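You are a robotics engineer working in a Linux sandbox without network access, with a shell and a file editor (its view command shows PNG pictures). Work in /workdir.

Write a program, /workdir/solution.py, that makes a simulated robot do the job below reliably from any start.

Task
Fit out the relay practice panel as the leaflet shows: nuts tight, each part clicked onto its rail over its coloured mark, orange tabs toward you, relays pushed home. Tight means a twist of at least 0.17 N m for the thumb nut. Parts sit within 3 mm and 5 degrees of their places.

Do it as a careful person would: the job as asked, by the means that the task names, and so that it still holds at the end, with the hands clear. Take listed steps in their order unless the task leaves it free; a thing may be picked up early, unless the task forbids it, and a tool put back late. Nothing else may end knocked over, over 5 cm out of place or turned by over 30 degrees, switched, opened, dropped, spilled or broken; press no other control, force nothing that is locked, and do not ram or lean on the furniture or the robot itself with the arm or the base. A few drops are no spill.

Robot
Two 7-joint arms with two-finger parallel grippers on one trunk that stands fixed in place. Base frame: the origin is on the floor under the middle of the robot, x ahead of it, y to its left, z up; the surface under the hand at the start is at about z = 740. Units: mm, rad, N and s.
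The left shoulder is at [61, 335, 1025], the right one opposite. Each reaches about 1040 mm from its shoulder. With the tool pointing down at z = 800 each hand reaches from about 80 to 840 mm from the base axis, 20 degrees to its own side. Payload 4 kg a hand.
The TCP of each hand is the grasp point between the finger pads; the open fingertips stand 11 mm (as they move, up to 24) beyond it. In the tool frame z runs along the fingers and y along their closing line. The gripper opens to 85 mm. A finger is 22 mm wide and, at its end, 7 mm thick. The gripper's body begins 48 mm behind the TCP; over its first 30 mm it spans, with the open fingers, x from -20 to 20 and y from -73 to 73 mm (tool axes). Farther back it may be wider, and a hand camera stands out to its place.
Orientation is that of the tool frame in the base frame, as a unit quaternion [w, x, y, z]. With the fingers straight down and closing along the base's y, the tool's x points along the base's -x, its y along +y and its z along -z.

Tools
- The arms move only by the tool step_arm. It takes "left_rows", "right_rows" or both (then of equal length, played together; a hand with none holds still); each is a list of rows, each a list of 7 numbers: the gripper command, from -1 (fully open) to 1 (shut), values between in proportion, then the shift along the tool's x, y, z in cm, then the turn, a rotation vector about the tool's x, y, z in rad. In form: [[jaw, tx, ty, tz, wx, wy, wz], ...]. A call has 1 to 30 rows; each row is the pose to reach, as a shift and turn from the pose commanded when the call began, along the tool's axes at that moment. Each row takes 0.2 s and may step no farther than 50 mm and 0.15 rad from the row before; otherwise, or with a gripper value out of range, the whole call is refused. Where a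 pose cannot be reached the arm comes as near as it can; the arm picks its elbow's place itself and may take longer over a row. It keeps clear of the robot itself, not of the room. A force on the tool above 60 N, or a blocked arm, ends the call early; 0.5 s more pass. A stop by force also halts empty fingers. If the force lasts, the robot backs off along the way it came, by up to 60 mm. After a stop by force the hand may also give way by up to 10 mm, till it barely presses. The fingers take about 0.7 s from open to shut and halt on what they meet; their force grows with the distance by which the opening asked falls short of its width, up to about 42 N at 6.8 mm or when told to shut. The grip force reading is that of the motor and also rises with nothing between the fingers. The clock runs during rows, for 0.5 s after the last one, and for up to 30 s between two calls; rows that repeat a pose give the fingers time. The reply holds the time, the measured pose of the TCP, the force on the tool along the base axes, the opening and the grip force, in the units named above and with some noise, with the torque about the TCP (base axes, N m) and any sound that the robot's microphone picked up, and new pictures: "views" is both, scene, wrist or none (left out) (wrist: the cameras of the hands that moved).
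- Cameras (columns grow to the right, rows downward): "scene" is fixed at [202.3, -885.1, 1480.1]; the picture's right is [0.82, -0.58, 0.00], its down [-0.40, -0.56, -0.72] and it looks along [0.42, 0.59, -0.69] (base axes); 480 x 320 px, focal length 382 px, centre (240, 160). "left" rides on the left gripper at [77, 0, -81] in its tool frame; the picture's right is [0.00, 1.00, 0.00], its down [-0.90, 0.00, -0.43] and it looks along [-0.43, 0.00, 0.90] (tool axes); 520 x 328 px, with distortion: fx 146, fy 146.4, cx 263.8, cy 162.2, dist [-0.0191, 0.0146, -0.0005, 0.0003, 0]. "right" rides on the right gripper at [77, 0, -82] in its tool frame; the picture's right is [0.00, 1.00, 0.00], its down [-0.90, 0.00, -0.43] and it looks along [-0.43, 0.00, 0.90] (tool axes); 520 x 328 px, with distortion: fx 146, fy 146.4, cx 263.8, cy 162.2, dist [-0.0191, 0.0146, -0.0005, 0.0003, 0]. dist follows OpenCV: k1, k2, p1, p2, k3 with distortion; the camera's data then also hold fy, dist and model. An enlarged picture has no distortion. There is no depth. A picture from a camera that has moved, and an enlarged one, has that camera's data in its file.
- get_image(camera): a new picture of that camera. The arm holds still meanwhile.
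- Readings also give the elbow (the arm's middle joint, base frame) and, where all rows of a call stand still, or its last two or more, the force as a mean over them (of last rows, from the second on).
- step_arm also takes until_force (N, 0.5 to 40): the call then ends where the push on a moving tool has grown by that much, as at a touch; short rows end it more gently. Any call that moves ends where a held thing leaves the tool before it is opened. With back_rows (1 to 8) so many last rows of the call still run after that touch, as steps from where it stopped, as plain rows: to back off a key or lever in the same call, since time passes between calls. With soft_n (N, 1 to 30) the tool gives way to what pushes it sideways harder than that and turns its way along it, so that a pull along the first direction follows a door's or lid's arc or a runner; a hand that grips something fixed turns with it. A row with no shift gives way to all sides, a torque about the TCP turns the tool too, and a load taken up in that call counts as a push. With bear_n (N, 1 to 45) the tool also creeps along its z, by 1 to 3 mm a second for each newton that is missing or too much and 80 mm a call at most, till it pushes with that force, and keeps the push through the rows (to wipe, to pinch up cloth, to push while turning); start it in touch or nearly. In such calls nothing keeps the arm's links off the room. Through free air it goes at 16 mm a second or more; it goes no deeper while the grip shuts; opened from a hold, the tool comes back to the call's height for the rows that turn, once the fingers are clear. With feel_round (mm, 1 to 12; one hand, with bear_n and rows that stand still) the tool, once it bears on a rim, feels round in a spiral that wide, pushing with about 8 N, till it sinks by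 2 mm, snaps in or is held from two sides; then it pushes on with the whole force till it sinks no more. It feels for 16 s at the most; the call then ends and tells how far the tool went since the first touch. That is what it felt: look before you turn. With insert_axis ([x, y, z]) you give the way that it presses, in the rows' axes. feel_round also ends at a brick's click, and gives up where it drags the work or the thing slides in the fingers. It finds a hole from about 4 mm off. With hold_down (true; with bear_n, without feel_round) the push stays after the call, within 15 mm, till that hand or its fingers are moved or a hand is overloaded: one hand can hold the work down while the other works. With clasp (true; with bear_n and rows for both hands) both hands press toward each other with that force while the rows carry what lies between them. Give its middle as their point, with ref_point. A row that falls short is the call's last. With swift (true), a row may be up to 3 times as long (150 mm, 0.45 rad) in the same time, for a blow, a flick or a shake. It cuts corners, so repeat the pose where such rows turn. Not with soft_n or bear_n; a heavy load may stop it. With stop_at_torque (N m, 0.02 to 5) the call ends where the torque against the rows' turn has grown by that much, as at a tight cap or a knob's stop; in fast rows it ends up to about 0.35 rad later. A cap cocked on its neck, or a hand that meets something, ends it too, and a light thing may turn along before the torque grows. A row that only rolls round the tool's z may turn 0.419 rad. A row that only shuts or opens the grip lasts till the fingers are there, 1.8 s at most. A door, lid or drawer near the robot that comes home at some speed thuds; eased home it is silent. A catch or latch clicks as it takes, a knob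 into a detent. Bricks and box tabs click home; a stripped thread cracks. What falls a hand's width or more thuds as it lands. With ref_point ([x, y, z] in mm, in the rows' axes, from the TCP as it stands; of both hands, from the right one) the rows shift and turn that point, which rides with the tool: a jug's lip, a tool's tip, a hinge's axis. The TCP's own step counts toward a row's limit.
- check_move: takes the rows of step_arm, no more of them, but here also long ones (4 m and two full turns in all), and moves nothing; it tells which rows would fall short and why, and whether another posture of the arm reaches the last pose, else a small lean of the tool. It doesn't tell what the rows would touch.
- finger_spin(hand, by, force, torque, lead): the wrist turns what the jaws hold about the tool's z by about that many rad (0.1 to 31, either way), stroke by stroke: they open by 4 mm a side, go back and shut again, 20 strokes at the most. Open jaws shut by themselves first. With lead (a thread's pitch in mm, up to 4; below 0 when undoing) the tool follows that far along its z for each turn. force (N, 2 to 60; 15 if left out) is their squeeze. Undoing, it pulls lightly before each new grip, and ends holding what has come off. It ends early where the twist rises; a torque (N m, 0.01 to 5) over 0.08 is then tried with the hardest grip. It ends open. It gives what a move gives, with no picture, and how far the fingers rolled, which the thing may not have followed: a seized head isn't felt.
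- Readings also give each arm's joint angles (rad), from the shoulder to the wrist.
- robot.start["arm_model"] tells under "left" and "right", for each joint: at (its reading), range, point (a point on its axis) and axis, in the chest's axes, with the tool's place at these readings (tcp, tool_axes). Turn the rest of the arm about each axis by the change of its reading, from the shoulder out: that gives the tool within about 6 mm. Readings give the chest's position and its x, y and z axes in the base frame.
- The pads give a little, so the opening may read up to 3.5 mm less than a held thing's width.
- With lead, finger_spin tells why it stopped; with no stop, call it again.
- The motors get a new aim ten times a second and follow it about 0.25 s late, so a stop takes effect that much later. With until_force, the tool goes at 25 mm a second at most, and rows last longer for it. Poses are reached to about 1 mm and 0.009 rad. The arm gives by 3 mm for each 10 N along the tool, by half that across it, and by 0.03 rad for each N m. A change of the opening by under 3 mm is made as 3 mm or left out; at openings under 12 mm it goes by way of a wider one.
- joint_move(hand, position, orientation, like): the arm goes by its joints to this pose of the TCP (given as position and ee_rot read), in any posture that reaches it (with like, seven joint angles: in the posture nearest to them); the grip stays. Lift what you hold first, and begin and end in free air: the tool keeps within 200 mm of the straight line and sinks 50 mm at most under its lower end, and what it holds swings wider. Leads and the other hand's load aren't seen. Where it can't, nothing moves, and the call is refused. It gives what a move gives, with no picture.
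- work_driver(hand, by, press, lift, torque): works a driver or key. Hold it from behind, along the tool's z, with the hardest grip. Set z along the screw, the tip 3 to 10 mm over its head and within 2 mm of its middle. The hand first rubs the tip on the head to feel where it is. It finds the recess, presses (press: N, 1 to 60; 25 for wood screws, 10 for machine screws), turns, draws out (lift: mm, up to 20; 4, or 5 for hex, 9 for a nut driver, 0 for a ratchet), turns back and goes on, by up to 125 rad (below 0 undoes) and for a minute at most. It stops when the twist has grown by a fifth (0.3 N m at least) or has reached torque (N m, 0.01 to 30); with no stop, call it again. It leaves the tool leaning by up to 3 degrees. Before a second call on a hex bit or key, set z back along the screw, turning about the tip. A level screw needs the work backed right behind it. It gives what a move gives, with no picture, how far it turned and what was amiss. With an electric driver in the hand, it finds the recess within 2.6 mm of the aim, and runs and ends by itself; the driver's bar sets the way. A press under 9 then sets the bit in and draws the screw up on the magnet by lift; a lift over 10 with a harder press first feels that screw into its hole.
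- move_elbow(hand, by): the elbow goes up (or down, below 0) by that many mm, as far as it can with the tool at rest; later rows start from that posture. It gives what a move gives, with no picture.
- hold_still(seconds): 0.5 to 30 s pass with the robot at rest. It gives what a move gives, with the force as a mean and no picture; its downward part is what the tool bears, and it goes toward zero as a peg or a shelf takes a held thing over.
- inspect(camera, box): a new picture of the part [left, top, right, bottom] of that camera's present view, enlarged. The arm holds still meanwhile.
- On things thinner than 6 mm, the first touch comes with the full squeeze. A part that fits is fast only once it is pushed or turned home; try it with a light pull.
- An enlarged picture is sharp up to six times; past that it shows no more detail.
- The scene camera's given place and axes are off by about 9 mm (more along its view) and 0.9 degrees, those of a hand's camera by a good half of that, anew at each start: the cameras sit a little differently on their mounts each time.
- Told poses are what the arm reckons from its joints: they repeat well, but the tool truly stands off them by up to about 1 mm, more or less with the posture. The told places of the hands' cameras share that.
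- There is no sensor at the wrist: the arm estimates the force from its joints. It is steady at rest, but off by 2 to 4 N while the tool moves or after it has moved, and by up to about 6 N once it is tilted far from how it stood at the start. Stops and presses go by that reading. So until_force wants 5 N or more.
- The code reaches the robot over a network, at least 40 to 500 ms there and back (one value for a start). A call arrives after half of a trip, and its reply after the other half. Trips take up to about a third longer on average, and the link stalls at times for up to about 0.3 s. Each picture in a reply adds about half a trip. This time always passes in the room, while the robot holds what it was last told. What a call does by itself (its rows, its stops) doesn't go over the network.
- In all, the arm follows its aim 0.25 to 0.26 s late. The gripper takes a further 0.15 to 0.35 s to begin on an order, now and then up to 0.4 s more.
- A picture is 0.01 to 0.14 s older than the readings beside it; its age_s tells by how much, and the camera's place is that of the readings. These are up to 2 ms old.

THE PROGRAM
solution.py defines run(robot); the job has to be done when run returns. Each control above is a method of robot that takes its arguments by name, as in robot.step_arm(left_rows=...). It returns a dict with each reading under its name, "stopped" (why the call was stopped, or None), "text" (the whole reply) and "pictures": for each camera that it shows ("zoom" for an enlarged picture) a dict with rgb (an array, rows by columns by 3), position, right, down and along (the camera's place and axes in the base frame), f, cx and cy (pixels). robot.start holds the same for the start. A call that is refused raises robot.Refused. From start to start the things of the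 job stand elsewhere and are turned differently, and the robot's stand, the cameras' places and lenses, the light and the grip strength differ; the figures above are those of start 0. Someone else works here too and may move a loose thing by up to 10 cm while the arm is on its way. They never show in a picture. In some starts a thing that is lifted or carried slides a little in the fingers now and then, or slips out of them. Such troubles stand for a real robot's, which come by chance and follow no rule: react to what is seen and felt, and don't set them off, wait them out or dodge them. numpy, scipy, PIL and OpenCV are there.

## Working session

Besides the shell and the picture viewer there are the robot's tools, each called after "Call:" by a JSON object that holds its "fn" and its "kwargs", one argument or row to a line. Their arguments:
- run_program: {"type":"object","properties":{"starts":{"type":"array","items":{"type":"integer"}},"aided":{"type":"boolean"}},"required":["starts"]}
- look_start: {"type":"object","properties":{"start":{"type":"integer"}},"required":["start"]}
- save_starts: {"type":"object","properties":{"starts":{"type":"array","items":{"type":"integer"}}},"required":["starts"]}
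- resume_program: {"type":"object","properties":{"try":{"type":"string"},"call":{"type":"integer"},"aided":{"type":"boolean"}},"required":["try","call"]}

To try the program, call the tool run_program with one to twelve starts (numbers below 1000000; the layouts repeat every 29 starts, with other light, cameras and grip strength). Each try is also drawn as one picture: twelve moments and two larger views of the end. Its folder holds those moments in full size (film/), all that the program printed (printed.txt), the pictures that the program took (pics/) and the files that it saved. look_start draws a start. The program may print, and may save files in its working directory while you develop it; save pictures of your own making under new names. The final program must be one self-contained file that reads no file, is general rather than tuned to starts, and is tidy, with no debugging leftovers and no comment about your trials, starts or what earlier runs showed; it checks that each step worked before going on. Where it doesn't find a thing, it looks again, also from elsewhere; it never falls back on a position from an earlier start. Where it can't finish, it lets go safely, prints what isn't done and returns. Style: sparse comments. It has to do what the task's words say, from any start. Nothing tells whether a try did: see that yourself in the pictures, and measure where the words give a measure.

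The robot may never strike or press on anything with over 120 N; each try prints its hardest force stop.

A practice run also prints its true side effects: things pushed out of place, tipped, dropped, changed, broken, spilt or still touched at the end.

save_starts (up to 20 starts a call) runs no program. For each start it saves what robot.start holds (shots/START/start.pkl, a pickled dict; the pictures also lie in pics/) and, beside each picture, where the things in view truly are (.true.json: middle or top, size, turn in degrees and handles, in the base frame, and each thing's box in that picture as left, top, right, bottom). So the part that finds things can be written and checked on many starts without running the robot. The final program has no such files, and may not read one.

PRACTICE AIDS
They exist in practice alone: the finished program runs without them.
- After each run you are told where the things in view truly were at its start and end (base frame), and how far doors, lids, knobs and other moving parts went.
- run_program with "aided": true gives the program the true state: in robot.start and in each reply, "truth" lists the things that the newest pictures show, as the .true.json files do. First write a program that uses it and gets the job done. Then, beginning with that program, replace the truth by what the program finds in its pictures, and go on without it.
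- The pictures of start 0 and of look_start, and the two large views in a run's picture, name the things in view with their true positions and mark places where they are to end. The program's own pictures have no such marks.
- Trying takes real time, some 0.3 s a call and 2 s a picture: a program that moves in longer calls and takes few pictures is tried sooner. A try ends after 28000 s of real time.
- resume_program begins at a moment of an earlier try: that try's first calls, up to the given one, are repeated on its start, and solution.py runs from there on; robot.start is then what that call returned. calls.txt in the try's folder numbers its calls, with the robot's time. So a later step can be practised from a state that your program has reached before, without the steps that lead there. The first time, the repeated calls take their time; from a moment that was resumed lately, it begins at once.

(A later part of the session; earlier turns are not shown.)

```bash
cd /workdir && cat src/h_work.py
```

```text
# ---------------------------------------------------------------- handling parts

class Handler(Planner):
    """Picks parts up, passes them from hand to hand and puts them down."""

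    def __init__(self, robot):
        super().__init__(robot)
        self.last_place = np.array([500.0, 0, TABLE])
        self.chosen = []

    def persist(self, move, *arguments, tries=40):
        """Repeats a move until it tells that its aim is reached, recovering from mishaps on the way."""
        reason = "it did not work"
        for _ in range(tries):
            try:
                if self.plate_lost:
                    self.search_plate()
                if move(*arguments):
                    return
            except (Trouble, ValueError) as trouble:
                reason = str(trouble)
                self.setbacks.update(self.chosen)
                self.recover()
        raise Trouble(reason)

    def recover(self):
        """Takes stock of the hands after a mishap and gets them clear."""
        for arm in self.arms:
            arm.rest()
            arm.aim = arm.tool
            if arm.load and arm.gap < 5:
                self.last_place, arm.load = arm.held[:3, 3], None
        for arm in sorted(self.arms, key=lambda arm: bool(arm.load)):
            other = self.other(arm)
            with contextlib.suppress(Trouble):
                if not arm.load and not arm.asked:
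                    arm.set_gap(arm.gap + 10)
                if room(arm.bodies(arm.tool), other.bodies(other.tool)) < 25:
                    arm.glide(arm.tool @ BACK_OFF)
                elif arm.tool[2, 3] < TABLE + 150:
                    arm.rise(TABLE + 160 - arm.tool[2, 3])

    def fetch(self, step):
        for attempt in range(5):
            if self.missing():
                self.search(self.last_place, attempt)
            if things := [thing for thing in self.loose if thing.kind is step.kind]:
                break
        else:
            raise Lost(f"the {step.name} is not to be seen")
        strays = [thing for thing in things
                  if clearance(*thing.body, self.panel()) < 8 and thing.middle[2] > TABLE + 16]
        way_on = self.ways(step, things[0].middle)
        options = [(self.best_pick(thing, way_on), thing) for thing in strays or things]
        if not any(hold for hold, _ in options):
            neighbours = [other for other in self.loose if clearance(*things[0].body, [other.body]) < 30]
            options = [(cheapest(self.picks(thing)), thing) for thing in neighbours]
        hold, thing = min(options, key=lambda option: option[0].cost if option[0] else np.inf, default=(None, None))
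        if not hold:
            raise Trouble(f"the {step.name} cannot be taken hold of")
        self.chosen = [(hold.arm, hold.grip)]
        self.pick(thing, hold)

    def pick(self, thing, hold):
        arm, grip = hold.arm, hold.grip
        self.last_place = thing.middle
        arm.asked = min(grip.width + 9 + min(hold.room, 11), OPEN)
        tool = hold.frame @ grip.tool
        up = unit(Z - tool[2, 1] * tool[:3, 1])
        hover = max((arm.eased(pose(40 * up + (0, aside, HOVER - 40)) @ tool) for aside in (0, -50, 50)),
                    key=lambda above: (arm.reaches(above), min(8, room(arm.bodies(above), self.fixtures))))
        self.travel(arm, hover)
        views = [arm.look(thing.middle, 105)]
        gone = [other for other in self.loose if is_gone(other, views)]
        if not gone:
            arm.glide(pose(40 * up) @ tool, 70)
            views.append(arm.look(thing.middle, thing.shape.radius + 8))
            gone = [thing] if is_gone(thing, views[1:]) else []
        if gone:
            self.loose = [other for other in self.loose if other not in gone]
            self.chosen = []
            raise Trouble("something has been moved")
        spread = ON_TABLE[:5] + (1e-4,) if thing.shape is NUT and abs(thing.frame[2, 2]) > 0.9 else ON_TABLE
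        thing.frame = fit(*thing.body, views, spread)[0] @ inv(thing.frame) @ hold.frame
        tool = thing.frame @ grip.tool
        self.loose.remove(thing)
        arm.approach(pose(8 * up) @ tool, tool)
        self.take(arm, thing, grip)
        if arm.feel(shift(z=9) @ arm.tool):
            self.let_go(arm)
            raise Trouble("the part is stuck")
        self.lift(arm, hover)
        self.check_load(arm)

    def lift(self, arm, hover):
        """Raises a part, away from the table's edge as soon as there is room."""
        straight, inward, obstacles = arm.line(hover, 60), self.inward(arm.load.middle), self.obstacles()
        for late, share in itertools.product((0, 0.3, 0.6), (1, 0.5)):
            rows = [shift(*inward * share * np.clip(1.7 * (k + 1) / len(straight) - late, 0, 1)) @ row
                    for k, row in enumerate(straight)]
            if all(arm.chain.spans(row) and room(arm.bodies(row), obstacles) > 10 for row in rows):
                return arm.move(rows)
        return arm.move(straight)

    def take(self, arm, thing, grip):
        """Shuts the fingers on a part, which squares it up between them."""
        arm.set_gap(0)
        if abs(arm.gap - grip.width) > 3.5:
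            raise Trouble("the fingers did not shut on the part as they should")
        off = offset(thing.frame @ grip.tool, arm.tool) * (1, 0, 1, 0, 1, 0)
        arm.load, arm.grip = thing, dataclasses.replace(grip, tool=grip.tool @ nudge(off))
        thing.views = []

    def check_load(self, arm, helper=None):
        """Measures how a part lies in the fingers; tells whether that is as it was.

        A second hand near by looks too, and the part's pose is then the one that suits both."""
        thing = arm.load
        middle, radius = apply(arm.held, thing.shape.middle), thing.shape.radius + 8
        views = [arm.look(middle, radius, hand(helper.gap, helper.tool) if helper else ())]
        if arm.gap < 5:
            raise Trouble("the part has slipped out")
        thing.frame, score = fit_in_hand(thing.shape, arm.held, views[0])
        # Unless the part has plainly slid, the earlier pictures of this grip have a say too.
        earlier = thing.views[-3:] if edge_score(thing.shape, arm.held, views) > 0.8 * score else []
        thing.views = [view.carried(arm.tool @ inv(view.tool)) for view in earlier] + views
        if earlier:
            thing.frame = max(thing.frame, arm.held, key=lambda frame: edge_score(thing.shape, frame, thing.views))
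        if score < 0.3 or abs(arm.gap - arm.grip.width) > 4:
            thing.in_doubt = True
        if helper:
            views.append(helper.look(middle, radius, hand(arm.gap, arm.tool)))
        thing.orient(views)
        moved = apart(arm.held @ pose(thing.shape.middle), thing.frame @ pose(thing.shape.middle))
        arm.grip = dataclasses.replace(arm.grip, tool=inv(thing.frame) @ arm.tool)
        if helper:
            thing.frame = fit(*thing.body, views, (20, 20, 20, 1e-4, 1e-4, 1e-4))[0]
        return moved[0] < 3 and moved[1] < 0.06 and not thing.in_doubt

    def hand_over(self, giver, hold):
        taker, thing = hold.arm, giver.load
        self.travel(giver, hold.frame @ giver.grip.tool)
        if not self.check_load(giver):
            return
        taker.asked = hold.grip.width + 14
        self.travel(taker, hold.frame @ hold.grip.tool @ BACK_OFF, alone=False)
        if not self.check_load(giver, taker):
            return
        tool = thing.frame @ hold.grip.tool
        taker.glide(tool @ shift(z=-35), 70)
        taker.approach(tool @ shift(z=-20), tool)
        self.take(taker, thing, hold.grip)
        giver.load = None
        giver.set_gap(giver.gap + 12)
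        giver.glide(giver.aim @ BACK_OFF, 70)
        self.check_load(taker, giver)

    def set_aside(self, arm, way_on=None):
        """Puts a part down on the table, where it will be looked at afresh."""
        if not arm.load:
            return True
        hold = self.lay_down(arm, way_on)
        if not hold:
            raise Trouble("there is no room to put the part down")
        tool = hold.frame @ arm.grip.tool
        self.travel(arm, arm.eased(shift(z=HOVER) @ tool))
        arm.glide(shift(z=50) @ tool, 70)
        arm.feel(shift(z=-8) @ tool, 6)
        self.last_place = apply(hold.frame, arm.load.shape.middle)
        self.let_go(arm)
        return True

    def let_go(self, arm):
        arm.load = None
        arm.set_gap(arm.gap + 9)
        arm.rise(HOVER)


# ---------------------------------------------------------------- doing the job

NUT_TORQUE = 0.3
THREAD = 5.8  # how far a nut runs down its stud
FACING = -PI / 2  # the plate's heading with the orange tabs toward the robot


class Fitter(Handler):
    """Works through the leaflet."""

    def fit_part(self, step):
        self.setbacks.clear()
        if step.kind.shape is NUT:
            self.draw_near()
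        if not self.missing():
            self.persist(self.record, PLATE, self.plate, tries=3)
        self.persist(self.advance, step)
        if step.kind.shape is NUT:
            self.persist(self.tighten, self.fitted[-1], [], tries=12)

    def advance(self, step):
        """Takes the next move toward fitting a part; tells whether it is on its seat."""
        arm = next((arm for arm in self.arms if arm.load), None)
        if not arm:
            self.fetch(step)
            return False
        arm.load.moves += 1
        arm.load.in_doubt |= arm.load.moves > 8
        way_on = self.ways(step, arm.tool[:3, 3]) if arm.load.kind is step.kind and not arm.load.in_doubt else None
        hold = way_on and way_on(arm, arm.grip)
        self.chosen = [(hold.arm, hold.grip)] if hold else []
        if not hold or hold.cost >= SET_ASIDE:
            self.set_aside(arm, way_on)
        elif hold.arm is not arm:
            self.hand_over(arm, hold)
        else:
            return self.seat(arm, inv(self.plate) @ hold.frame)
        return False

    def seat(self, arm, seat):
        thing = arm.load
        relay = pin_cue in thing.kind.cues
        clear = 21 if thing.shape in (RAIL, NUT) else 13
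        # A terminal block comes down a little apart from its neighbour.
        aside = 4 if thing.shape is BLOCK else 0

        def tool(z, x=0.0):
            return self.plate @ shift(x, 0, z) @ seat @ arm.grip.tool

        def height():
            return (inv(self.plate @ seat) @ arm.held)[2, 3]

        self.travel(arm, arm.eased(tool(HOVER, aside)))
        if not (self.find_plate(arm) and self.check_load(arm)):
            return False
        arm.glide(tool(55, aside), 70)
        arm.approach(tool(clear + 8, aside))
        # What the camera tells worst is how far the part is from it, so further tries vary that.
        for farther, wary in ((0, relay), (2, relay), (-2, relay), (0, False)):
            if not (self.find_plate(arm) and self.check_load(arm)):
                arm.rise(HOVER - clear)
                return False
            measured = arm.grip
            arm.grip = dataclasses.replace(measured, tool=measured.tool @ pose(farther * unit(arm.mount[:3, 3])))
            arm.clicked = False
            arm.feel(tool(clear + 4))
            arm.feel(tool(clear))
            unloaded = arm.force
            arm.feel(tool(-8), 6)
            if thing.shape in (RAIL, NUT):
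                done = height() < (2.5 if thing.shape is RAIL else THREAD + 4) and arm.gap > 5
            else:
                done = height() < (8.3 if relay else 7) and self.push_home(arm, unloaded, wary)
            if done or self.lies_ready(arm, seat):
                self.let_go(arm)
                return (done or self.press_on_top(arm, thing, seat)) and self.check_seat(arm, thing, seat)
            arm.grip = measured
            if arm.feel(tool(clear + 8)) and arm.gap > 5 and height() < 4:
                self.let_go(arm)
                return self.check_seat(arm, thing, seat)
        thing.refuse()
        raise Trouble("the part does not go home")

    def push_home(self, arm, unloaded, wary=False):
        """Presses down, harder and harder, until the part snaps in. wary: it should begin to yield well before that."""
        start = arm.tool[2, 3]
        for _ in range(14):
            load, sunk = arm.force - unloaded, start - arm.tool[2, 3]
            if arm.clicked or load[2] > (32 if wary and sunk < 0.8 else 50) or sunk > 6:
                break
            deeper = shift(*0.15 * load[:2], -min(4, (54 - load[2]) / 3)) @ arm.aim
            if arm.play(arm.line(deeper, 12) + [deeper])["stopped"]:
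                break
        arm.play(arm.line(arm.tool, 30))
        return arm.clicked

    def lies_ready(self, arm, seat):
        """Whether the fingers have slid down a part that stands square on its seat."""
        if arm.load.shape in (RAIL, NUT) or (inv(self.plate @ seat) @ arm.held)[2, 3] > 0:
            return False
        self.check_load(arm)
        self.find_plate(arm)
        off = offset(self.plate @ seat, arm.held)
        return (abs(off) < (1.5, 1.5, 6, 0.05, 0.05, 0.05)).all()

    def press_on_top(self, arm, thing, seat):
        """Pushes a part home with the shut fingers, clear of the breaker's lever."""
        spot = (0, 7, 67.8) if thing.shape is BREAKER else (0, 0, thing.shape.corners[:, 2].max())
        axes = (self.plate @ seat @ arm.grip.tool)[:3, :3]
        tip = -11 * np.clip(10 * axes[2, 0], -1, 1) * X + finger_reach(0) * Z
        self.last_place = apply(self.plate @ seat, spot)
        tool = pose(self.last_place - axes @ tip, axes)
        arm.set_gap(0)
        arm.glide(shift(z=22) @ tool, 70)
        arm.approach(shift(z=12) @ tool)
        unloaded = arm.force
        arm.feel(shift(z=-6) @ tool, 6)
        clicked = self.push_home(arm, unloaded)
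        arm.rise(HOVER)
        return clicked

    def measure(self, arm, thing, spread, heights=(0,)):
        """How far a fitted part stands from its seat, and how well the picture bears that out."""
        self.find_plate(arm)
        seat = self.plate @ thing.frame
        view = arm.look(apply(seat, thing.shape.middle), thing.shape.radius + 8, self.panel(thing)[5:])
        frame, score = best_of(fit(thing.shape, seat @ shift(z=z), [view], spread) for z in heights)
        return offset(seat, frame), score

    def check_seat(self, arm, thing, seat):
        thing.frame = seat
        self.fitted.append(thing)
        with contextlib.suppress(Trouble):
            off, score = self.measure(arm, thing, ON_TABLE, [THREAD if thing.shape is NUT else 0])
            if not arm.clicked and (score < 0.2 or np.linalg.norm(off[:2]) > 3):
                self.fitted.pop()
                self.last_place = (self.plate @ seat)[:3, 3]
        return thing in self.fitted

    def tighten(self, nut, rounds):
        """Grips a nut anew and spins it. It is tight when it is down and has twice resisted the full twist."""
        seat, obstacles = self.plate @ nut.frame, self.obstacles(nut)
        arms = sorted(self.arms, key=lambda arm: apart(arm.tool, seat)[0])
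        holds = (self.hold(arm, grip, seat, obstacles, 0.06) for arm in arms
                 for grip in sorted(nut.kind.grips, key=lambda grip: apart(seat @ grip.tool, arm.tool)[1]))
        hold = next(filter(None, holds), None)
        if not hold:
            raise Trouble("the nut is out of reach")
        arm = hold.arm
        arm.asked = hold.grip.width + 10
        self.travel(arm, shift(z=55) @ seat @ hold.grip.tool)
        off, _ = self.measure(arm, nut, (0.01, 0.01, 20, 1e-4, 1e-4, 1e-4), (0, 3, 6))
        height = np.clip(off[2], 0, THREAD)
        tool = self.plate @ nut.frame @ shift(z=height) @ hold.grip.tool
        arm.glide(shift(z=22) @ tool, 70)
        arm.approach(shift(z=10) @ tool, tool)
        # A nut that is snug gets a short turn only, as the loose plate might turn along.
        snug = height < 1.5 and any(rounds[-2:])
        reply = arm.call("finger_spin", hand=arm.name, by=0.4 if snug else 31, lead=1.0, torque=NUT_TORQUE)
        arm.aim = arm.tool
        arm.set_gap(hold.grip.width + 10)
        arm.rise(HOVER)
        rounds.append("rose to the torque" in str(reply["stopped"]))
        return snug and rounds[-1]

    def slide_plate(self, end_cost):
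        """Slides and turns the plate over the table by one of its rails; tells whether it is as well as it can be."""
        path = self.slide_path(end_cost)
        left = apart(self.plate, path[-1])
        if left[0] < 5 and left[1] < 0.05:
            return True
        arm, handle, tools = self.stroke(path)
        arm.asked = 46
        self.travel(arm, arm.eased(shift(z=HOVER) @ self.plate @ handle))
        if not self.find_plate(arm):
            return False
        arm.glide(shift(z=55) @ self.plate @ handle, 70)
        arm.approach(shift(z=25) @ self.plate @ handle, self.plate @ handle)
        arm.set_gap(0)
        try:
            if abs(arm.gap - 35) < 3.5:
                arm.move(tools)
        finally:
            self.plate = arm.tool @ inv(handle)
        self.let_go(arm)
        self.find_plate(arm)
        return False

    def draw_near(self):
        """Draws the plate in if a stud is beyond the reach of both hands."""
        def overreach(places, angle):
            studs = places[..., None, :] + np.array(STUDS) @ rotation(angle * Z)[:2, :2].T
            reach = np.minimum(*(np.linalg.norm(studs - arm.chain.shoulder[:2], axis=-1) for arm in self.arms))
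            return np.maximum(reach.max(-1) - 685, 0)

        self.persist(lambda: overreach(self.plate[:2, 3], heading(self.plate)) < 18
                     or self.slide_plate(lambda places, angle: 3 * overreach(places, angle)), tries=8)

    def turn_to_face(self):
        def askew(angle):
            return abs(wrap(angle - FACING))

        self.persist(lambda: askew(heading(self.plate)) < 0.06
                     or self.slide_plate(lambda places, angle: np.full(places.shape[:2], 2e4 * askew(angle))), tries=10)
        if askew(heading(self.plate)) > 0.15:
            raise Trouble("there is no room to turn the plate")

    def clear_hands(self):
        self.plate_lost = False
        for arm in self.arms:
            with contextlib.suppress(Trouble):
                self.persist(self.set_aside, arm, tries=3)
        for arm in self.arms:
            with contextlib.suppress(Trouble):
                self.park(arm)


def run(robot):
    fitter = Fitter(robot)
    jobs = [("find the parts", functools.partial(fitter.persist, fitter.survey, tries=3))]
    jobs += [(f"fit the {step.name}", functools.partial(fitter.fit_part, step)) for step in STEPS]
    jobs += [("turn the orange tabs toward the robot", fitter.turn_to_face)]
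    try:
        while jobs:
            jobs[0][1]()
            jobs.pop(0)
    except (Trouble, Lost) as trouble:
        print(f"Stopped: {trouble}. Not done:", "; ".join(name for name, _ in jobs))
    else:
        print("The panel is fitted out.")
    fitter.clear_hands()
```

```bash
cd /workdir && cat src/g_plan.py src/d_kinds.py
```

```text
# ---------------------------------------------------------------- planning

Hold = collections.namedtuple("Hold", "cost arm grip frame room")  # frame: the pose of the part
HAND_OVER, SET_ASIDE = 3.0, 12.0  # costs, on the scale of the grips' costs
HOVER = 95.0
BACK_OFF = shift(z=-60)
HANDLES = [shift(x, y, STRIP) @ grip.tool for x in (0, -106, 106) for y in (RAIL_Y, -RAIL_Y)
           for grip in KINDS["rail"].grips if grip.cost == 0 and grip.tool[2, 2] < 0]


def cheapest(holds):
    return min(filter(None, holds), key=lambda hold: hold.cost, default=None)


@functools.lru_cache(None)
def go_together(a, b):
    """Whether two hands can have these grips on one part at once."""
    if a.tool[:3, 2] @ b.tool[:3, 2] > 0.1:
        return False
    return all(room(hand(a.width + open_a, a.tool @ shift(z=-back_a)),
                    hand(b.width + open_b, b.tool @ shift(z=-back_b))) > 2
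               for open_a, back_a, open_b, back_b in ((0, 0, 0, 0), (12, 0, 14, 0), (12, 15, 0, 0), (0, 0, 14, 15)))


class Planner(Bench):
    """Chooses hands, grips and ways."""

    def __init__(self, robot):
        super().__init__(robot)
        self.setbacks = collections.Counter()

    def hold(self, arm, grip, frame, obstacles, tilt=0.85):
        """A hold on a part at a pose, if the hand gets there and has room to open."""
        tool = frame @ grip.tool
        if -tool[2, 2] < np.cos(tilt) or lowest(hand(grip.width, tool)) < TABLE + 1:
            return None
        if not arm.chain.spans(shift(z=55) @ tool) or not arm.reaches(tool):
            return None
        free = room(hand(grip.width + 9, tool) + hand(grip.width, tool)[:1], obstacles)
        free = min(free, room(hand(grip.width + 20, shift(z=40) @ tool), self.fixtures[:1]))
        stretch = arm.chain.stretch(tool)
        cost = grip.cost + self.setbacks[arm, grip] + 0.4 * max(0, 6 - free) + 0.02 * max(0, stretch - 670)
        if free > 0.7 and arm.reaches(arm.eased(shift(z=HOVER) @ tool)):
            return Hold(cost, arm, grip, frame, free)
        return None

    def free_spots(self, near, radius, without=None, count=5):
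        """Places on the table, well within reach, with room around them."""
        free = np.minimum(depth_in(~footprint(self.obstacles(without))), depth_in(self.top) - 45)
        merit = np.minimum(free, radius + 35) - 0.08 * np.linalg.norm(MAP - near[:2], axis=2)
        merit -= 0.3 * abs(self.inward(MAP)).max(2)
        merit[(free < radius) | (abs(MAP - (500, 0)) > (190, 450)).any(2)] = -np.inf
        spots = []
        while len(spots) < count and merit.max() > -np.inf:
            spots.append(MAP[np.unravel_index(merit.argmax(), merit.shape)])
            merit[np.linalg.norm(MAP - spots[-1], axis=2) < 70] = -np.inf
        return spots

    def meeting(self, giver, given, taken, shape, spots):
        """A pose of a part in the air at which one hand can give it to the other."""
        taker = self.other(giver)
        across = unit(given.tool[:3, 2] - taken.tool[:3, 2]) * taker.side
        lined_up = pose(axes=Rotation.align_vectors([Y], [across])[0].as_matrix()) @ pose(-shape.middle)
        turns = [turn(z=yaw) @ turn(y=roll) @ lined_up for yaw in (0, -0.5, 0.5) for roll in np.arange(16) * PI / 8]

        def ease(frame):
            a, b = (frame @ given.tool)[:3], (frame @ taken.tool)[:3]
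            return (a + b)[:, 2] @ (0.3, 0, -1) + abs(a - b)[1, 2] + 0.2 * (a + b)[2, 0]

        turns, obstacles = sorted(turns, key=ease)[:-9:-1], self.obstacles(giver.load)
        for spot, turned in itertools.product(spots, turns):
            for height in (115, 190):
                frame = shift(*spot, TABLE + height) @ turned
                bodies = hand(given.width + 12, frame @ given.tool) + hand(taken.width + 14, frame @ taken.tool)
                if lowest(bodies) < TABLE + 30 or room(bodies + [(shape, frame)], obstacles) < 25:
                    continue
                if all(arm.reaches(frame @ grip.tool @ back) for back in (BACK_OFF, np.eye(4))
                       for arm, grip in ((taker, taken), (giver, given))):
                    return frame
                break
        return None

    def ways(self, step, near):
        """Gives a function that tells the next hold, with the whole cost, from a grip on a part to its seat."""
        obstacles = self.obstacles()
        spots = self.free_spots(np.array([480, 0.5 * near[1]]), 15, count=3) + [(470, 0)]

        @functools.lru_cache(None)
        def way_on(arm, grip, hand_overs=2):
            if not hand_overs:
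                return cheapest(self.hold(arm, grip, self.plate @ step.seat @ twin, obstacles, 0.56)
                                for twin in step.kind.twins)
            best = way_on(arm, grip, hand_overs - 1)
            limit = best.cost if best else SET_ASIDE
            if limit < hand_overs * HAND_OVER + 0.5:
                return best
            grips = [g for g in step.kind.grips if hand_overs == 1 or g.cost < 1.5 and go_together(grip, g)]
            onward = [(hold.cost + HAND_OVER + self.setbacks[self.other(arm), taken], taken) for taken in grips
                      if (hold := way_on(self.other(arm), taken, hand_overs - 1))]
            for cost, taken in sorted(onward, key=lambda item: item[0] + 0.1 * item[1].cost):
                if cost < limit and go_together(grip, taken):
                    frame = self.meeting(arm, grip, taken, step.kind.shape, spots)
                    if frame is not None:
                        return Hold(cost, self.other(arm), taken, frame, 0)
            return best

        return way_on

    def picks(self, thing):
        """The holds on a part where it lies. As a last resort the fingers come askew and turn it as they shut."""
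        obstacles = self.obstacles(thing)
        for grips, twists in ((thing.kind.grips, [0]), (nips(thing.shape), [0]), (nips(thing.shape), [-0.35, 0.35])):
            frames = [pose(thing.middle) @ turn(z=twist) @ pose(-thing.middle) @ thing.frame for twist in twists]
            holds = [self.hold(*choice, obstacles) for choice in itertools.product(self.arms, grips, frames)]
            if any(holds):
                return sorted(filter(None, holds), key=lambda hold: hold.cost)
        return []

    def best_pick(self, thing, way_on):
        holds = self.picks(thing)[:16]
        best = holds[0]._replace(cost=holds[0].cost + SET_ASIDE) if holds else None
        for hand_overs, hold in itertools.product(range(3), holds):
            if hold.cost + hand_overs * HAND_OVER < best.cost and (onward := way_on(hold.arm, hold.grip, hand_overs)):
                best = cheapest([best, hold._replace(cost=hold.cost + onward.cost)])
        return best

    def lay_down(self, arm, way_on):
        """Where to put down what a hand holds, if possible so that it can go on from there."""
        kind, obstacles, best = arm.load.kind, self.obstacles(), None
        rests = [rest @ twin for rest in kind.rests + kind.tumbles for twin in HALF_TURN]
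        rests = [(rest, TABLE + max(0, 2 + lowest([(kind.shape, rest)]) - lowest(hand(arm.gap, rest @ arm.grip.tool))))
                 for rest in rests if (rest @ arm.grip.tool)[2, 2] < -0.6]
        for spot in self.free_spots(np.array([460, 0.4 * arm.tool[1, 3]]), min(kind.shape.radius, 30) + 8, count=14):
            frames = [frame for rest, level in rests for frame in all_headings(kind.shape, rest, spot, level, 8)
                      if clearance(kind.shape, frame, obstacles) > 8]
            hold = cheapest(self.hold(arm, arm.grip, frame, obstacles, 0.95) for frame in frames)
            if hold:
                again = way_on and self.best_pick(Thing(kind, hold.frame), way_on)
                best = cheapest([best, hold._replace(cost=again.cost if again else SET_ASIDE)])
                if best.cost < SET_ASIDE or not way_on:
                    break
        return best

    def slide_path(self, end_cost):
        """Poses through which the plate can slide, round what is in the way, to where end_cost is least."""
        def grid(half):
            return 4.0 * np.dstack(np.mgrid[-half:half + 1, -half:half + 1])

        def overlaps(mask, margin):
            local = sample(mask.astype(np.float32), (grid(85) + self.plate[:2, 3] - MAP_CORNER)[..., ::-1] / CELL)
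            shapes = ((abs(grid(44) @ rotation(a * Z)[:2, :2]) < (125 + margin, 100 + margin)).all(2) for a in angles)
            return np.array([cv2.filter2D(local, -1, np.float32(s))[45:-45, 45:-45] for s in shapes]).round(2)

        angles = wrap(np.arange(72) * PI / 36)
        places = grid(40) + self.plate[:2, 3]
        blocked = footprint(self.fixtures + [thing.body for thing in self.loose])
        blocked |= (depth_in(~self.top) > 45) | (MAP[..., 0] < 195)
        toll = 1 + 0.2 * overlaps(blocked, 10) + 4 * overlaps(blocked, 3) + 0.004 * overlaps(~self.top, 0)
        ahead = np.float32([end_cost(places, a) for a in angles]) + overlaps(~self.top, 5) + 3 * toll
        for _ in range(160):
            beside = ndimage.minimum_filter(ahead, footprint=ndimage.generate_binary_structure(3, 1), mode="nearest")
            beside[[0, -1]] = np.minimum(beside[[0, -1]], ahead[[-1, 0]])
            ahead = np.minimum(ahead, beside + toll)
        cells = [np.array([round(heading(self.plate) * 36 / PI), 40, 40])]
        while True:
            near = np.clip(cells[-1] + np.int_([0 * X, X, -X, Y, -Y, Z, -Z]), (-999, 0, 0), (999, 80, 80))
            best = ahead[near[:, 0] % 72, near[:, 1], near[:, 2]].argmin()
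            if best == 0:
                break
            cells.append(near[best])
        cells = np.array([(heading(self.plate) * 36 / PI, 40, 40)] * 2 + cells[1:] + cells[-1:] * 2)
        return [shift(*self.plate[:2, 3] + 4 * (xy - 40), self.plate[2, 3]) @ turn(z=k * PI / 36)
                for k, xy in ((row[0], row[1:]) for row in ndimage.uniform_filter1d(cells, 3, axis=0))]

    def stroke(self, path):
        """The hand, and the grip on a rail, that take the plate farthest along a path."""
        options = []
        obstacles = self.fixtures + [thing.body for thing in self.loose]
        on_plate = [body for body in self.panel() if body[0] is not RAIL]
        for arm, handle in itertools.product(self.arms, HANDLES):
            joints = arm.chain.solve(self.plate @ handle)
            if joints is None or room(hand(46, self.plate @ handle), on_plate) < 1.5:
                continue
            tools = []
            for frame in path:
                last, joints = joints, arm.chain.solve(frame @ handle)
                if joints is None or abs(joints - last)[6] > 1 or room(hand(46, frame @ handle), obstacles) < 5:
                    break
                tools.append(frame @ handle)
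            options.append((len(tools) - abs(handle[0, 3]) / 200, arm, handle, tools))
        if not any(option[3] for option in options):
            raise Trouble("no hand can take hold of the plate")
        return max(options, key=lambda option: option[0])[1:]


# ---------------------------------------------------------------- kinds of parts

UPRIGHT, ON_SIDE, ON_END, OVERTURNED = np.eye(4), turn(y=PI / 2), turn(x=PI / 2), turn(y=PI)
HALF_TURN = [np.eye(4), turn(z=PI)]
TILTS = (0, 0.25, -0.25, 0.5, -0.5, 0.75, -0.75)


@dataclasses.dataclass(eq=False)
class Grip:
    tool: np.ndarray
    width: float
    cost: float


def pinch(closing, approach, tip, width, cost=0.0, corner=11):
    """Tool poses in a part's frame, both ways round and tilted, with the fingers' corners no deeper than tip."""
    grips = []
    for flip, tilt in itertools.product(HALF_TURN, TILTS):
        straight = pose(tip - 6 * approach, np.c_[np.cross(closing, approach), closing, approach]) @ flip
        deeper = (6 - corner * abs(np.sin(tilt))) / np.cos(tilt)
        grips.append(Grip(straight @ turn(y=tilt) @ shift(z=deeper - finger_reach(width)), width, cost + 4 * abs(tilt)))
    return grips


def side_pinch(closing, across, depth, z, width, cost=0.0):
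    return [grip for way in (across, -across) for grip in pinch(closing, way, way * depth + z * Z, width, cost)]


@functools.lru_cache(None)
def nips(shape):
    """Shallow grips all round a part, for when it lies where its usual grips have no room."""
    if shape is NUT:
        across_head = [grip for closing in ring(1, 0, n=12)[:6]
                       for way in (Z, -Z, np.cross(closing, Z), np.cross(Z, closing))
                       for grip in pinch(closing, way, 13.2 * Z + 4.5 * way, 23, 2, corner=3)]
        return across_head + [grip for way in (X, -X, Y, -Y) for grip in pinch(Z, way, 9 * Z, 18, 3, corner=3)]
    if shape is RAIL:
        return [grip for x in (-105, -70, 70, 105)
                for grip in pinch(Y, -Z, (x, 0, 3), 35, abs(x) / 20) + pinch(Y, Z, (x, 0, 5), 27, abs(x) / 20)]
    cores = {BLOCK: [(0, slab(6, 25, FOOT, 42)), (1, slab(6, 25, 0, 33.8))],
             BREAKER: [(0, slab(8.75, 40, FOOT, 49.6)), (0, slab(8.75, 22.3, 49.6, 67.8)),
                       (1, slab(8.75, 22.3, 59, 67.8)), (2, box(-8.75, 8.75, 5, 6, FOOT, 67.8))],
             EARTH_BAR: [(0, slab(7.9, 28.2, FOOT, 25.3)), (1, slab(7.9, 28.2, 0, 25.3))]}
    for base, half in ((NARROW_BASE, 11.25), (WIDE_BASE, 14.6)):
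        cores[base] = [(0, slab(half, 33, FOOT, 26.8)), (2, slab(half, 6, FOOT, SOCKET))]
    half_x, half_y, top = shape.corners.max(0)
    relay = [(0, shape.solids[0]), (1, shape.solids[0]), (2, slab(half_x, half_y, -PIN_LENGTH, top))]
    grips = []
    for axis, core in cores.get(shape, relay):
        middle, size, closing = core.mean(0), np.ptp(core, axis=0), np.eye(3)[axis]
        pad = spots(np.arange(-10.5, 11), [0], finger_reach(size[axis]) - np.arange(0.5, 20))
        for way in (sign * np.roll(closing, k) for k in (1, 2) for sign in (1, -1)):
            across = np.cross(way, closing)
            for side in (0, -1, 1):
                tip = middle + way * (7.5 - size / 2) + side * across * np.maximum(size / 2 - 2, 0)
                grips += [grip for grip in pinch(closing, way, tip, size[axis], 3 + abs(side) + axis)
                          if (abs(apply(grip.tool, pad) - middle) < size / 2).all(1).sum() > 15]
    return grips


def patch_cue(points, weights, bias):
    """Evidence from -1 to 1 that some points of a part have a telling tint."""
    def cue(shape, frame, view):
        seen = points[view.shows_on(shape, frame, points)]
        if not len(seen):
            return 0.0
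        tints = tint(sample(view.rgb, view.project(apply(frame, seen)))) - view.wood
        return np.clip(tints @ weights + bias, -1, 1).sum() / (len(seen) + 1)
    return cue


def pin_cue(shape, frame, view):
    """Evidence from -1 to 1 that a relay's uneven pin rows run as its pose says."""
    def faintest_pin(x, rows, zs):
        ys = np.arange(-1, 1.1, 0.25)[:, None, None] + rows[:, None] + (-1.1, 0, 1.1)
        tints = tint(sample(view.rgb, view.project(apply(frame, spots([x], ys.ravel(), zs))))) * (2, 2, 1)
        ridges = (-0.5, 1, -0.5) @ tints.reshape(*ys.shape, len(zs), 3).mean(3)
        return max(0, (ridges * unit(ridges.sum(1, keepdims=True))).sum(2).min(1).max())

    evidence = 0.0
    for x in (-PIN_X, PIN_X):
        zs = np.arange(0.75 - PIN_LENGTH, -1, 0.5)
        zs = zs[view.shows_on(shape, frame, spots([x], [0], zs))]
        if len(zs) > 2:
            right, mirrored = faintest_pin(x, PIN_ROWS, zs), faintest_pin(x, -PIN_ROWS, zs)
            evidence += 0.5 * (right - mirrored) / (right + mirrored + 0.03)
    return evidence


def spots(xs, ys, zs):
    return np.array(list(itertools.product(xs, ys, zs)), float)


DARK = (0, 0, -2.5), -1.6
TAB_CUE = patch_cue(np.vstack([spots((-3.5, 3.5), (-38.5, -40.5), (1.2, 3.6)), spots((-2, 2), (-42,), (1.2, 3.6)),
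                               spots((-5, 5), (-38.5, -39.5, -40.5), (2.4,))]), (2, -2, 0), -1.1)


class Kind:
    """twins: turns that leave a part the same; guises: turns that only its cues tell apart."""

    def __init__(self, shape, colour, spread, rests, grips, twins=HALF_TURN[:1], guises=HALF_TURN[:1], cues=()):
        self.shape, self.colour, self.colour_spread = shape, np.array(colour), np.array(spread)
        self.rests, self.tumbles = rests
        self.grips, self.twins, self.guises, self.cues = grips, twins, guises, cues


def block_kind(colour, spread):
    grips = (pinch(Y, -Z, (6.5, 0, 22.5), 50) + pinch(Y, -Z, (-6.5, 0, 22.5), 50) + side_pinch(Y, X, 4, 7.5, 50)
             + side_pinch(Z, X, 4, 26.8, 38.2, 1) + side_pinch(X, Y, -10, 8, 12, 1) + pinch(X, Z, 20 * Z, 12, 1))
    return Kind(BLOCK, colour, spread, ([ON_SIDE, UPRIGHT], [ON_END, OVERTURNED]), grips, twins=HALF_TURN)


def base_kind(shape, colour, spread):
    width = np.ptp(shape.corners[:, 0])
    grips = (pinch(X, -Z, 13 * Z, width) + pinch(Y, -Z, 18.5 * Z, 52, 1.5) + pinch(X, Z, 20 * Z, width)
             + side_pinch(Y, X, 6, 30.3, 52) + side_pinch(Z, X, 6, 18.25, 21.1, 1))
    return Kind(shape, colour, spread, ([ON_SIDE, UPRIGHT], [OVERTURNED]), grips, guises=HALF_TURN, cues=[TAB_CUE])


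def relay_kind(shape, colour, spread, end_cue):
    thick, wide, high = np.ptp(shape.solids[0], axis=0)
    top = shape.corners[:, 2].max()
    grips = (pinch(Y, -Z, 19.5 * Z, wide) + pinch(X, -Z, 19.5 * Z, thick, 1.5) + pinch(Y, Z, 12 * Z, wide)
             + side_pinch(Y, X, 5, 4, wide) + side_pinch(X, Y, 2, 4, thick)
             + side_pinch(Z, X, 7, (top - PIN_LENGTH) / 2, top + PIN_LENGTH, 6))
    guises = HALF_TURN + [shift(z=high) @ turn(x=PI), shift(z=high) @ turn(y=PI)]
    rests = [rest @ guise for rest in (ON_SIDE, ON_END) for guise in HALF_TURN], [OVERTURNED, UPRIGHT]
    return Kind(shape, colour, spread, rests, grips, guises=guises, cues=[end_cue, pin_cue])


KINDS = {
    "rail": Kind(RAIL, (-0.1, 0.15, -0.3), (0.2, 0.3, 2), ([UPRIGHT], [OVERTURNED]),
                 [grip for x in (0, -35, 35) for grip in pinch(Y, -Z, (x, 0, 1), 35, abs(x) / 25)]
                 + pinch(Y, Z, (35, 0, 5), 27, 1) + pinch(Y, Z, (35, 0, 12), 35), twins=HALF_TURN),
    "thumb nut": Kind(NUT, (0.15, -0.6, -0.65), (0.2, 0.35, 0.9), ([UPRIGHT, OVERTURNED], [ON_SIDE, turn(y=1.08)]),
                      [grip for way in ring(1, 0, n=12)[:6] for grip in pinch(way, -Z, 8.5 * Z, 23, corner=3)
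                       + pinch(way, Z, 5.5 * Z, 14, corner=6.5)]
                      + [grip for grip in side_pinch(Y, X, 4, -5.5, 14) if -0.3 < grip.tool[2, 2] < 0.1],
                      twins=[turn(z=a) for a in np.arange(4) * PI / 2]),
    "circuit breaker": Kind(BREAKER, (-0.12, 0.2, 0.1), (0.12, 0.15, 0.45), ([UPRIGHT, ON_SIDE], []),
                            pinch(X, -Z, 42 * Z, 17.5) + pinch(Y, -Z, 53 * Z, 44.6, 1.5)
                            + side_pinch(Y, X, 6, 63, 44.6),
                            guises=HALF_TURN, cues=[patch_cue(spots((-4, 0, 4), (14, 16), (67.8,)), (3, 0, 0), -0.7),
                                                    patch_cue(spots((-5.8, 0, 5.8), (-13, -11), (73, 76.5)), *DARK)]),
    "earth bar": Kind(EARTH_BAR, (-0.82, -0.39, -0.25), (0.45, 0.3, 0.6), ([ON_SIDE, UPRIGHT], []),
                      pinch(X, -Z, 13 * Z, 16) + pinch(Y, -Z, 13 * Z, 56, 1.5) + side_pinch(Y, X, 5.5, 13, 56)
                      + side_pinch(Z, X, 5.5, 22.7, 30, 1), twins=HALF_TURN),
    "red block": block_kind((0.9, 0.13, -0.9), (0.5, 0.3, 0.8)),
    "grey block": block_kind((-0.15, 0.24, -0.17), (0.12, 0.15, 0.5)),
    "blue block": block_kind((-0.63, 0.75, -0.45), (0.35, 0.35, 0.6)),
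    "narrow black base": base_kind(NARROW_BASE, (-0.06, 0.11, -1.3), (0.15, 0.2, 0.5)),
    "blue base": base_kind(NARROW_BASE, (-0.58, 0.72, -0.48), (0.35, 0.35, 0.6)),
    "wide black base": base_kind(WIDE_BASE, (-0.06, 0.11, -1.3), (0.15, 0.2, 0.5)),
    "grey base": base_kind(WIDE_BASE, (-0.13, 0.22, -0.3), (0.15, 0.2, 0.35)),
    "clear relay": relay_kind(CLEAR_RELAY, (-0.04, 0.09, -0.48), (0.15, 0.2, 0.6), patch_cue(
        np.vstack([spots((-10.3, 0, 10.3), (-11, -3, 2.5, 11), (0, 3)), spots((-5, 5), (-13.25, 13.25), (3,))]),
        *DARK)),
    "amber relay": relay_kind(AMBER_RELAY, (0.3, -0.55, -0.62), (0.2, 0.35, 0.6),
                              patch_cue(spots((-9, -2, 2, 9), (-11, -3, 2.5, 11), (0,)), (-2, 2, -1), -0.2)),
    "timer": relay_kind(TIMER, (-0.085, 0.075, 0.25), (0.1, 0.15, 0.4), patch_cue(
        np.vstack([spots((-8.2, -4, 0, 4, 8.2), (-4,), (48, 50.6)), spots((0,), (-12.2, 4.2), (48,))]), *DARK)),
}
CHANNEL_KIND = Kind(CHANNEL, (0.3, 0.35, -0.35), (0.2, 0.2, 0.6), ([UPRIGHT], []), [])

Step = collections.namedtuple("Step", "name kind seat")
ON_RAIL = STRIP + 7.5 - FOOT
SOCKET_Y = -47.3
RELAYS = {"narrow black base": "clear relay", "blue base": "clear relay",
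          "wide black base": "amber relay", "grey base": "timer"}
STEPS = [Step(name, KINDS[name], shift(*place)) for name, *place in
         [("rail", 0, y, STRIP) for y in (RAIL_Y, -RAIL_Y)]
         + [("thumb nut", *stud, STRIP + 1) for stud in STUDS]
         + [(name, *mark[:2], ON_RAIL) for name, marks in MARKS.items() for mark in marks]
         + [(name, MARKS[base][0][0], SOCKET_Y, ON_RAIL + SOCKET) for base, name in RELAYS.items()]]


class Thing:
    """A part, where it is, and what the pictures so far say for each of its guises."""

    def __init__(self, kind, frame, likeness=0.0, views=()):
        self.kind, self.shape, self.frame = kind, kind.shape, frame
        self.likeness, self.views = likeness, views
        self.votes = np.zeros(len(kind.guises))
        self.refused = self.in_doubt = False
        self.moves = 0

    @property
    def body(self):
        return self.shape, self.frame

    @property
    def middle(self):
        return apply(self.frame, self.shape.middle)

    def orient(self, views):
        """Turns the pose the way round that the cues favour; tells whether that changed it."""
        for view, cue in itertools.product(views, self.kind.cues):
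            self.votes += view.scale(self.middle) * np.array([cue(self.shape, self.frame @ guise, view)
                                                              for guise in self.kind.guises])
        best = int(self.votes.argmax())
        self.frame = self.frame @ self.kind.guises[best]
        self.votes = self.votes[np.arange(len(self.votes)) ^ best]
        return best != 0

    def refuse(self):
        """Notes that the part would not go home. A relay is first tried the other way round."""
        self.in_doubt = self.refused or pin_cue not in self.kind.cues
        self.refused = True
        if not self.in_doubt:
            self.votes[1] = self.votes[0] + 30
```

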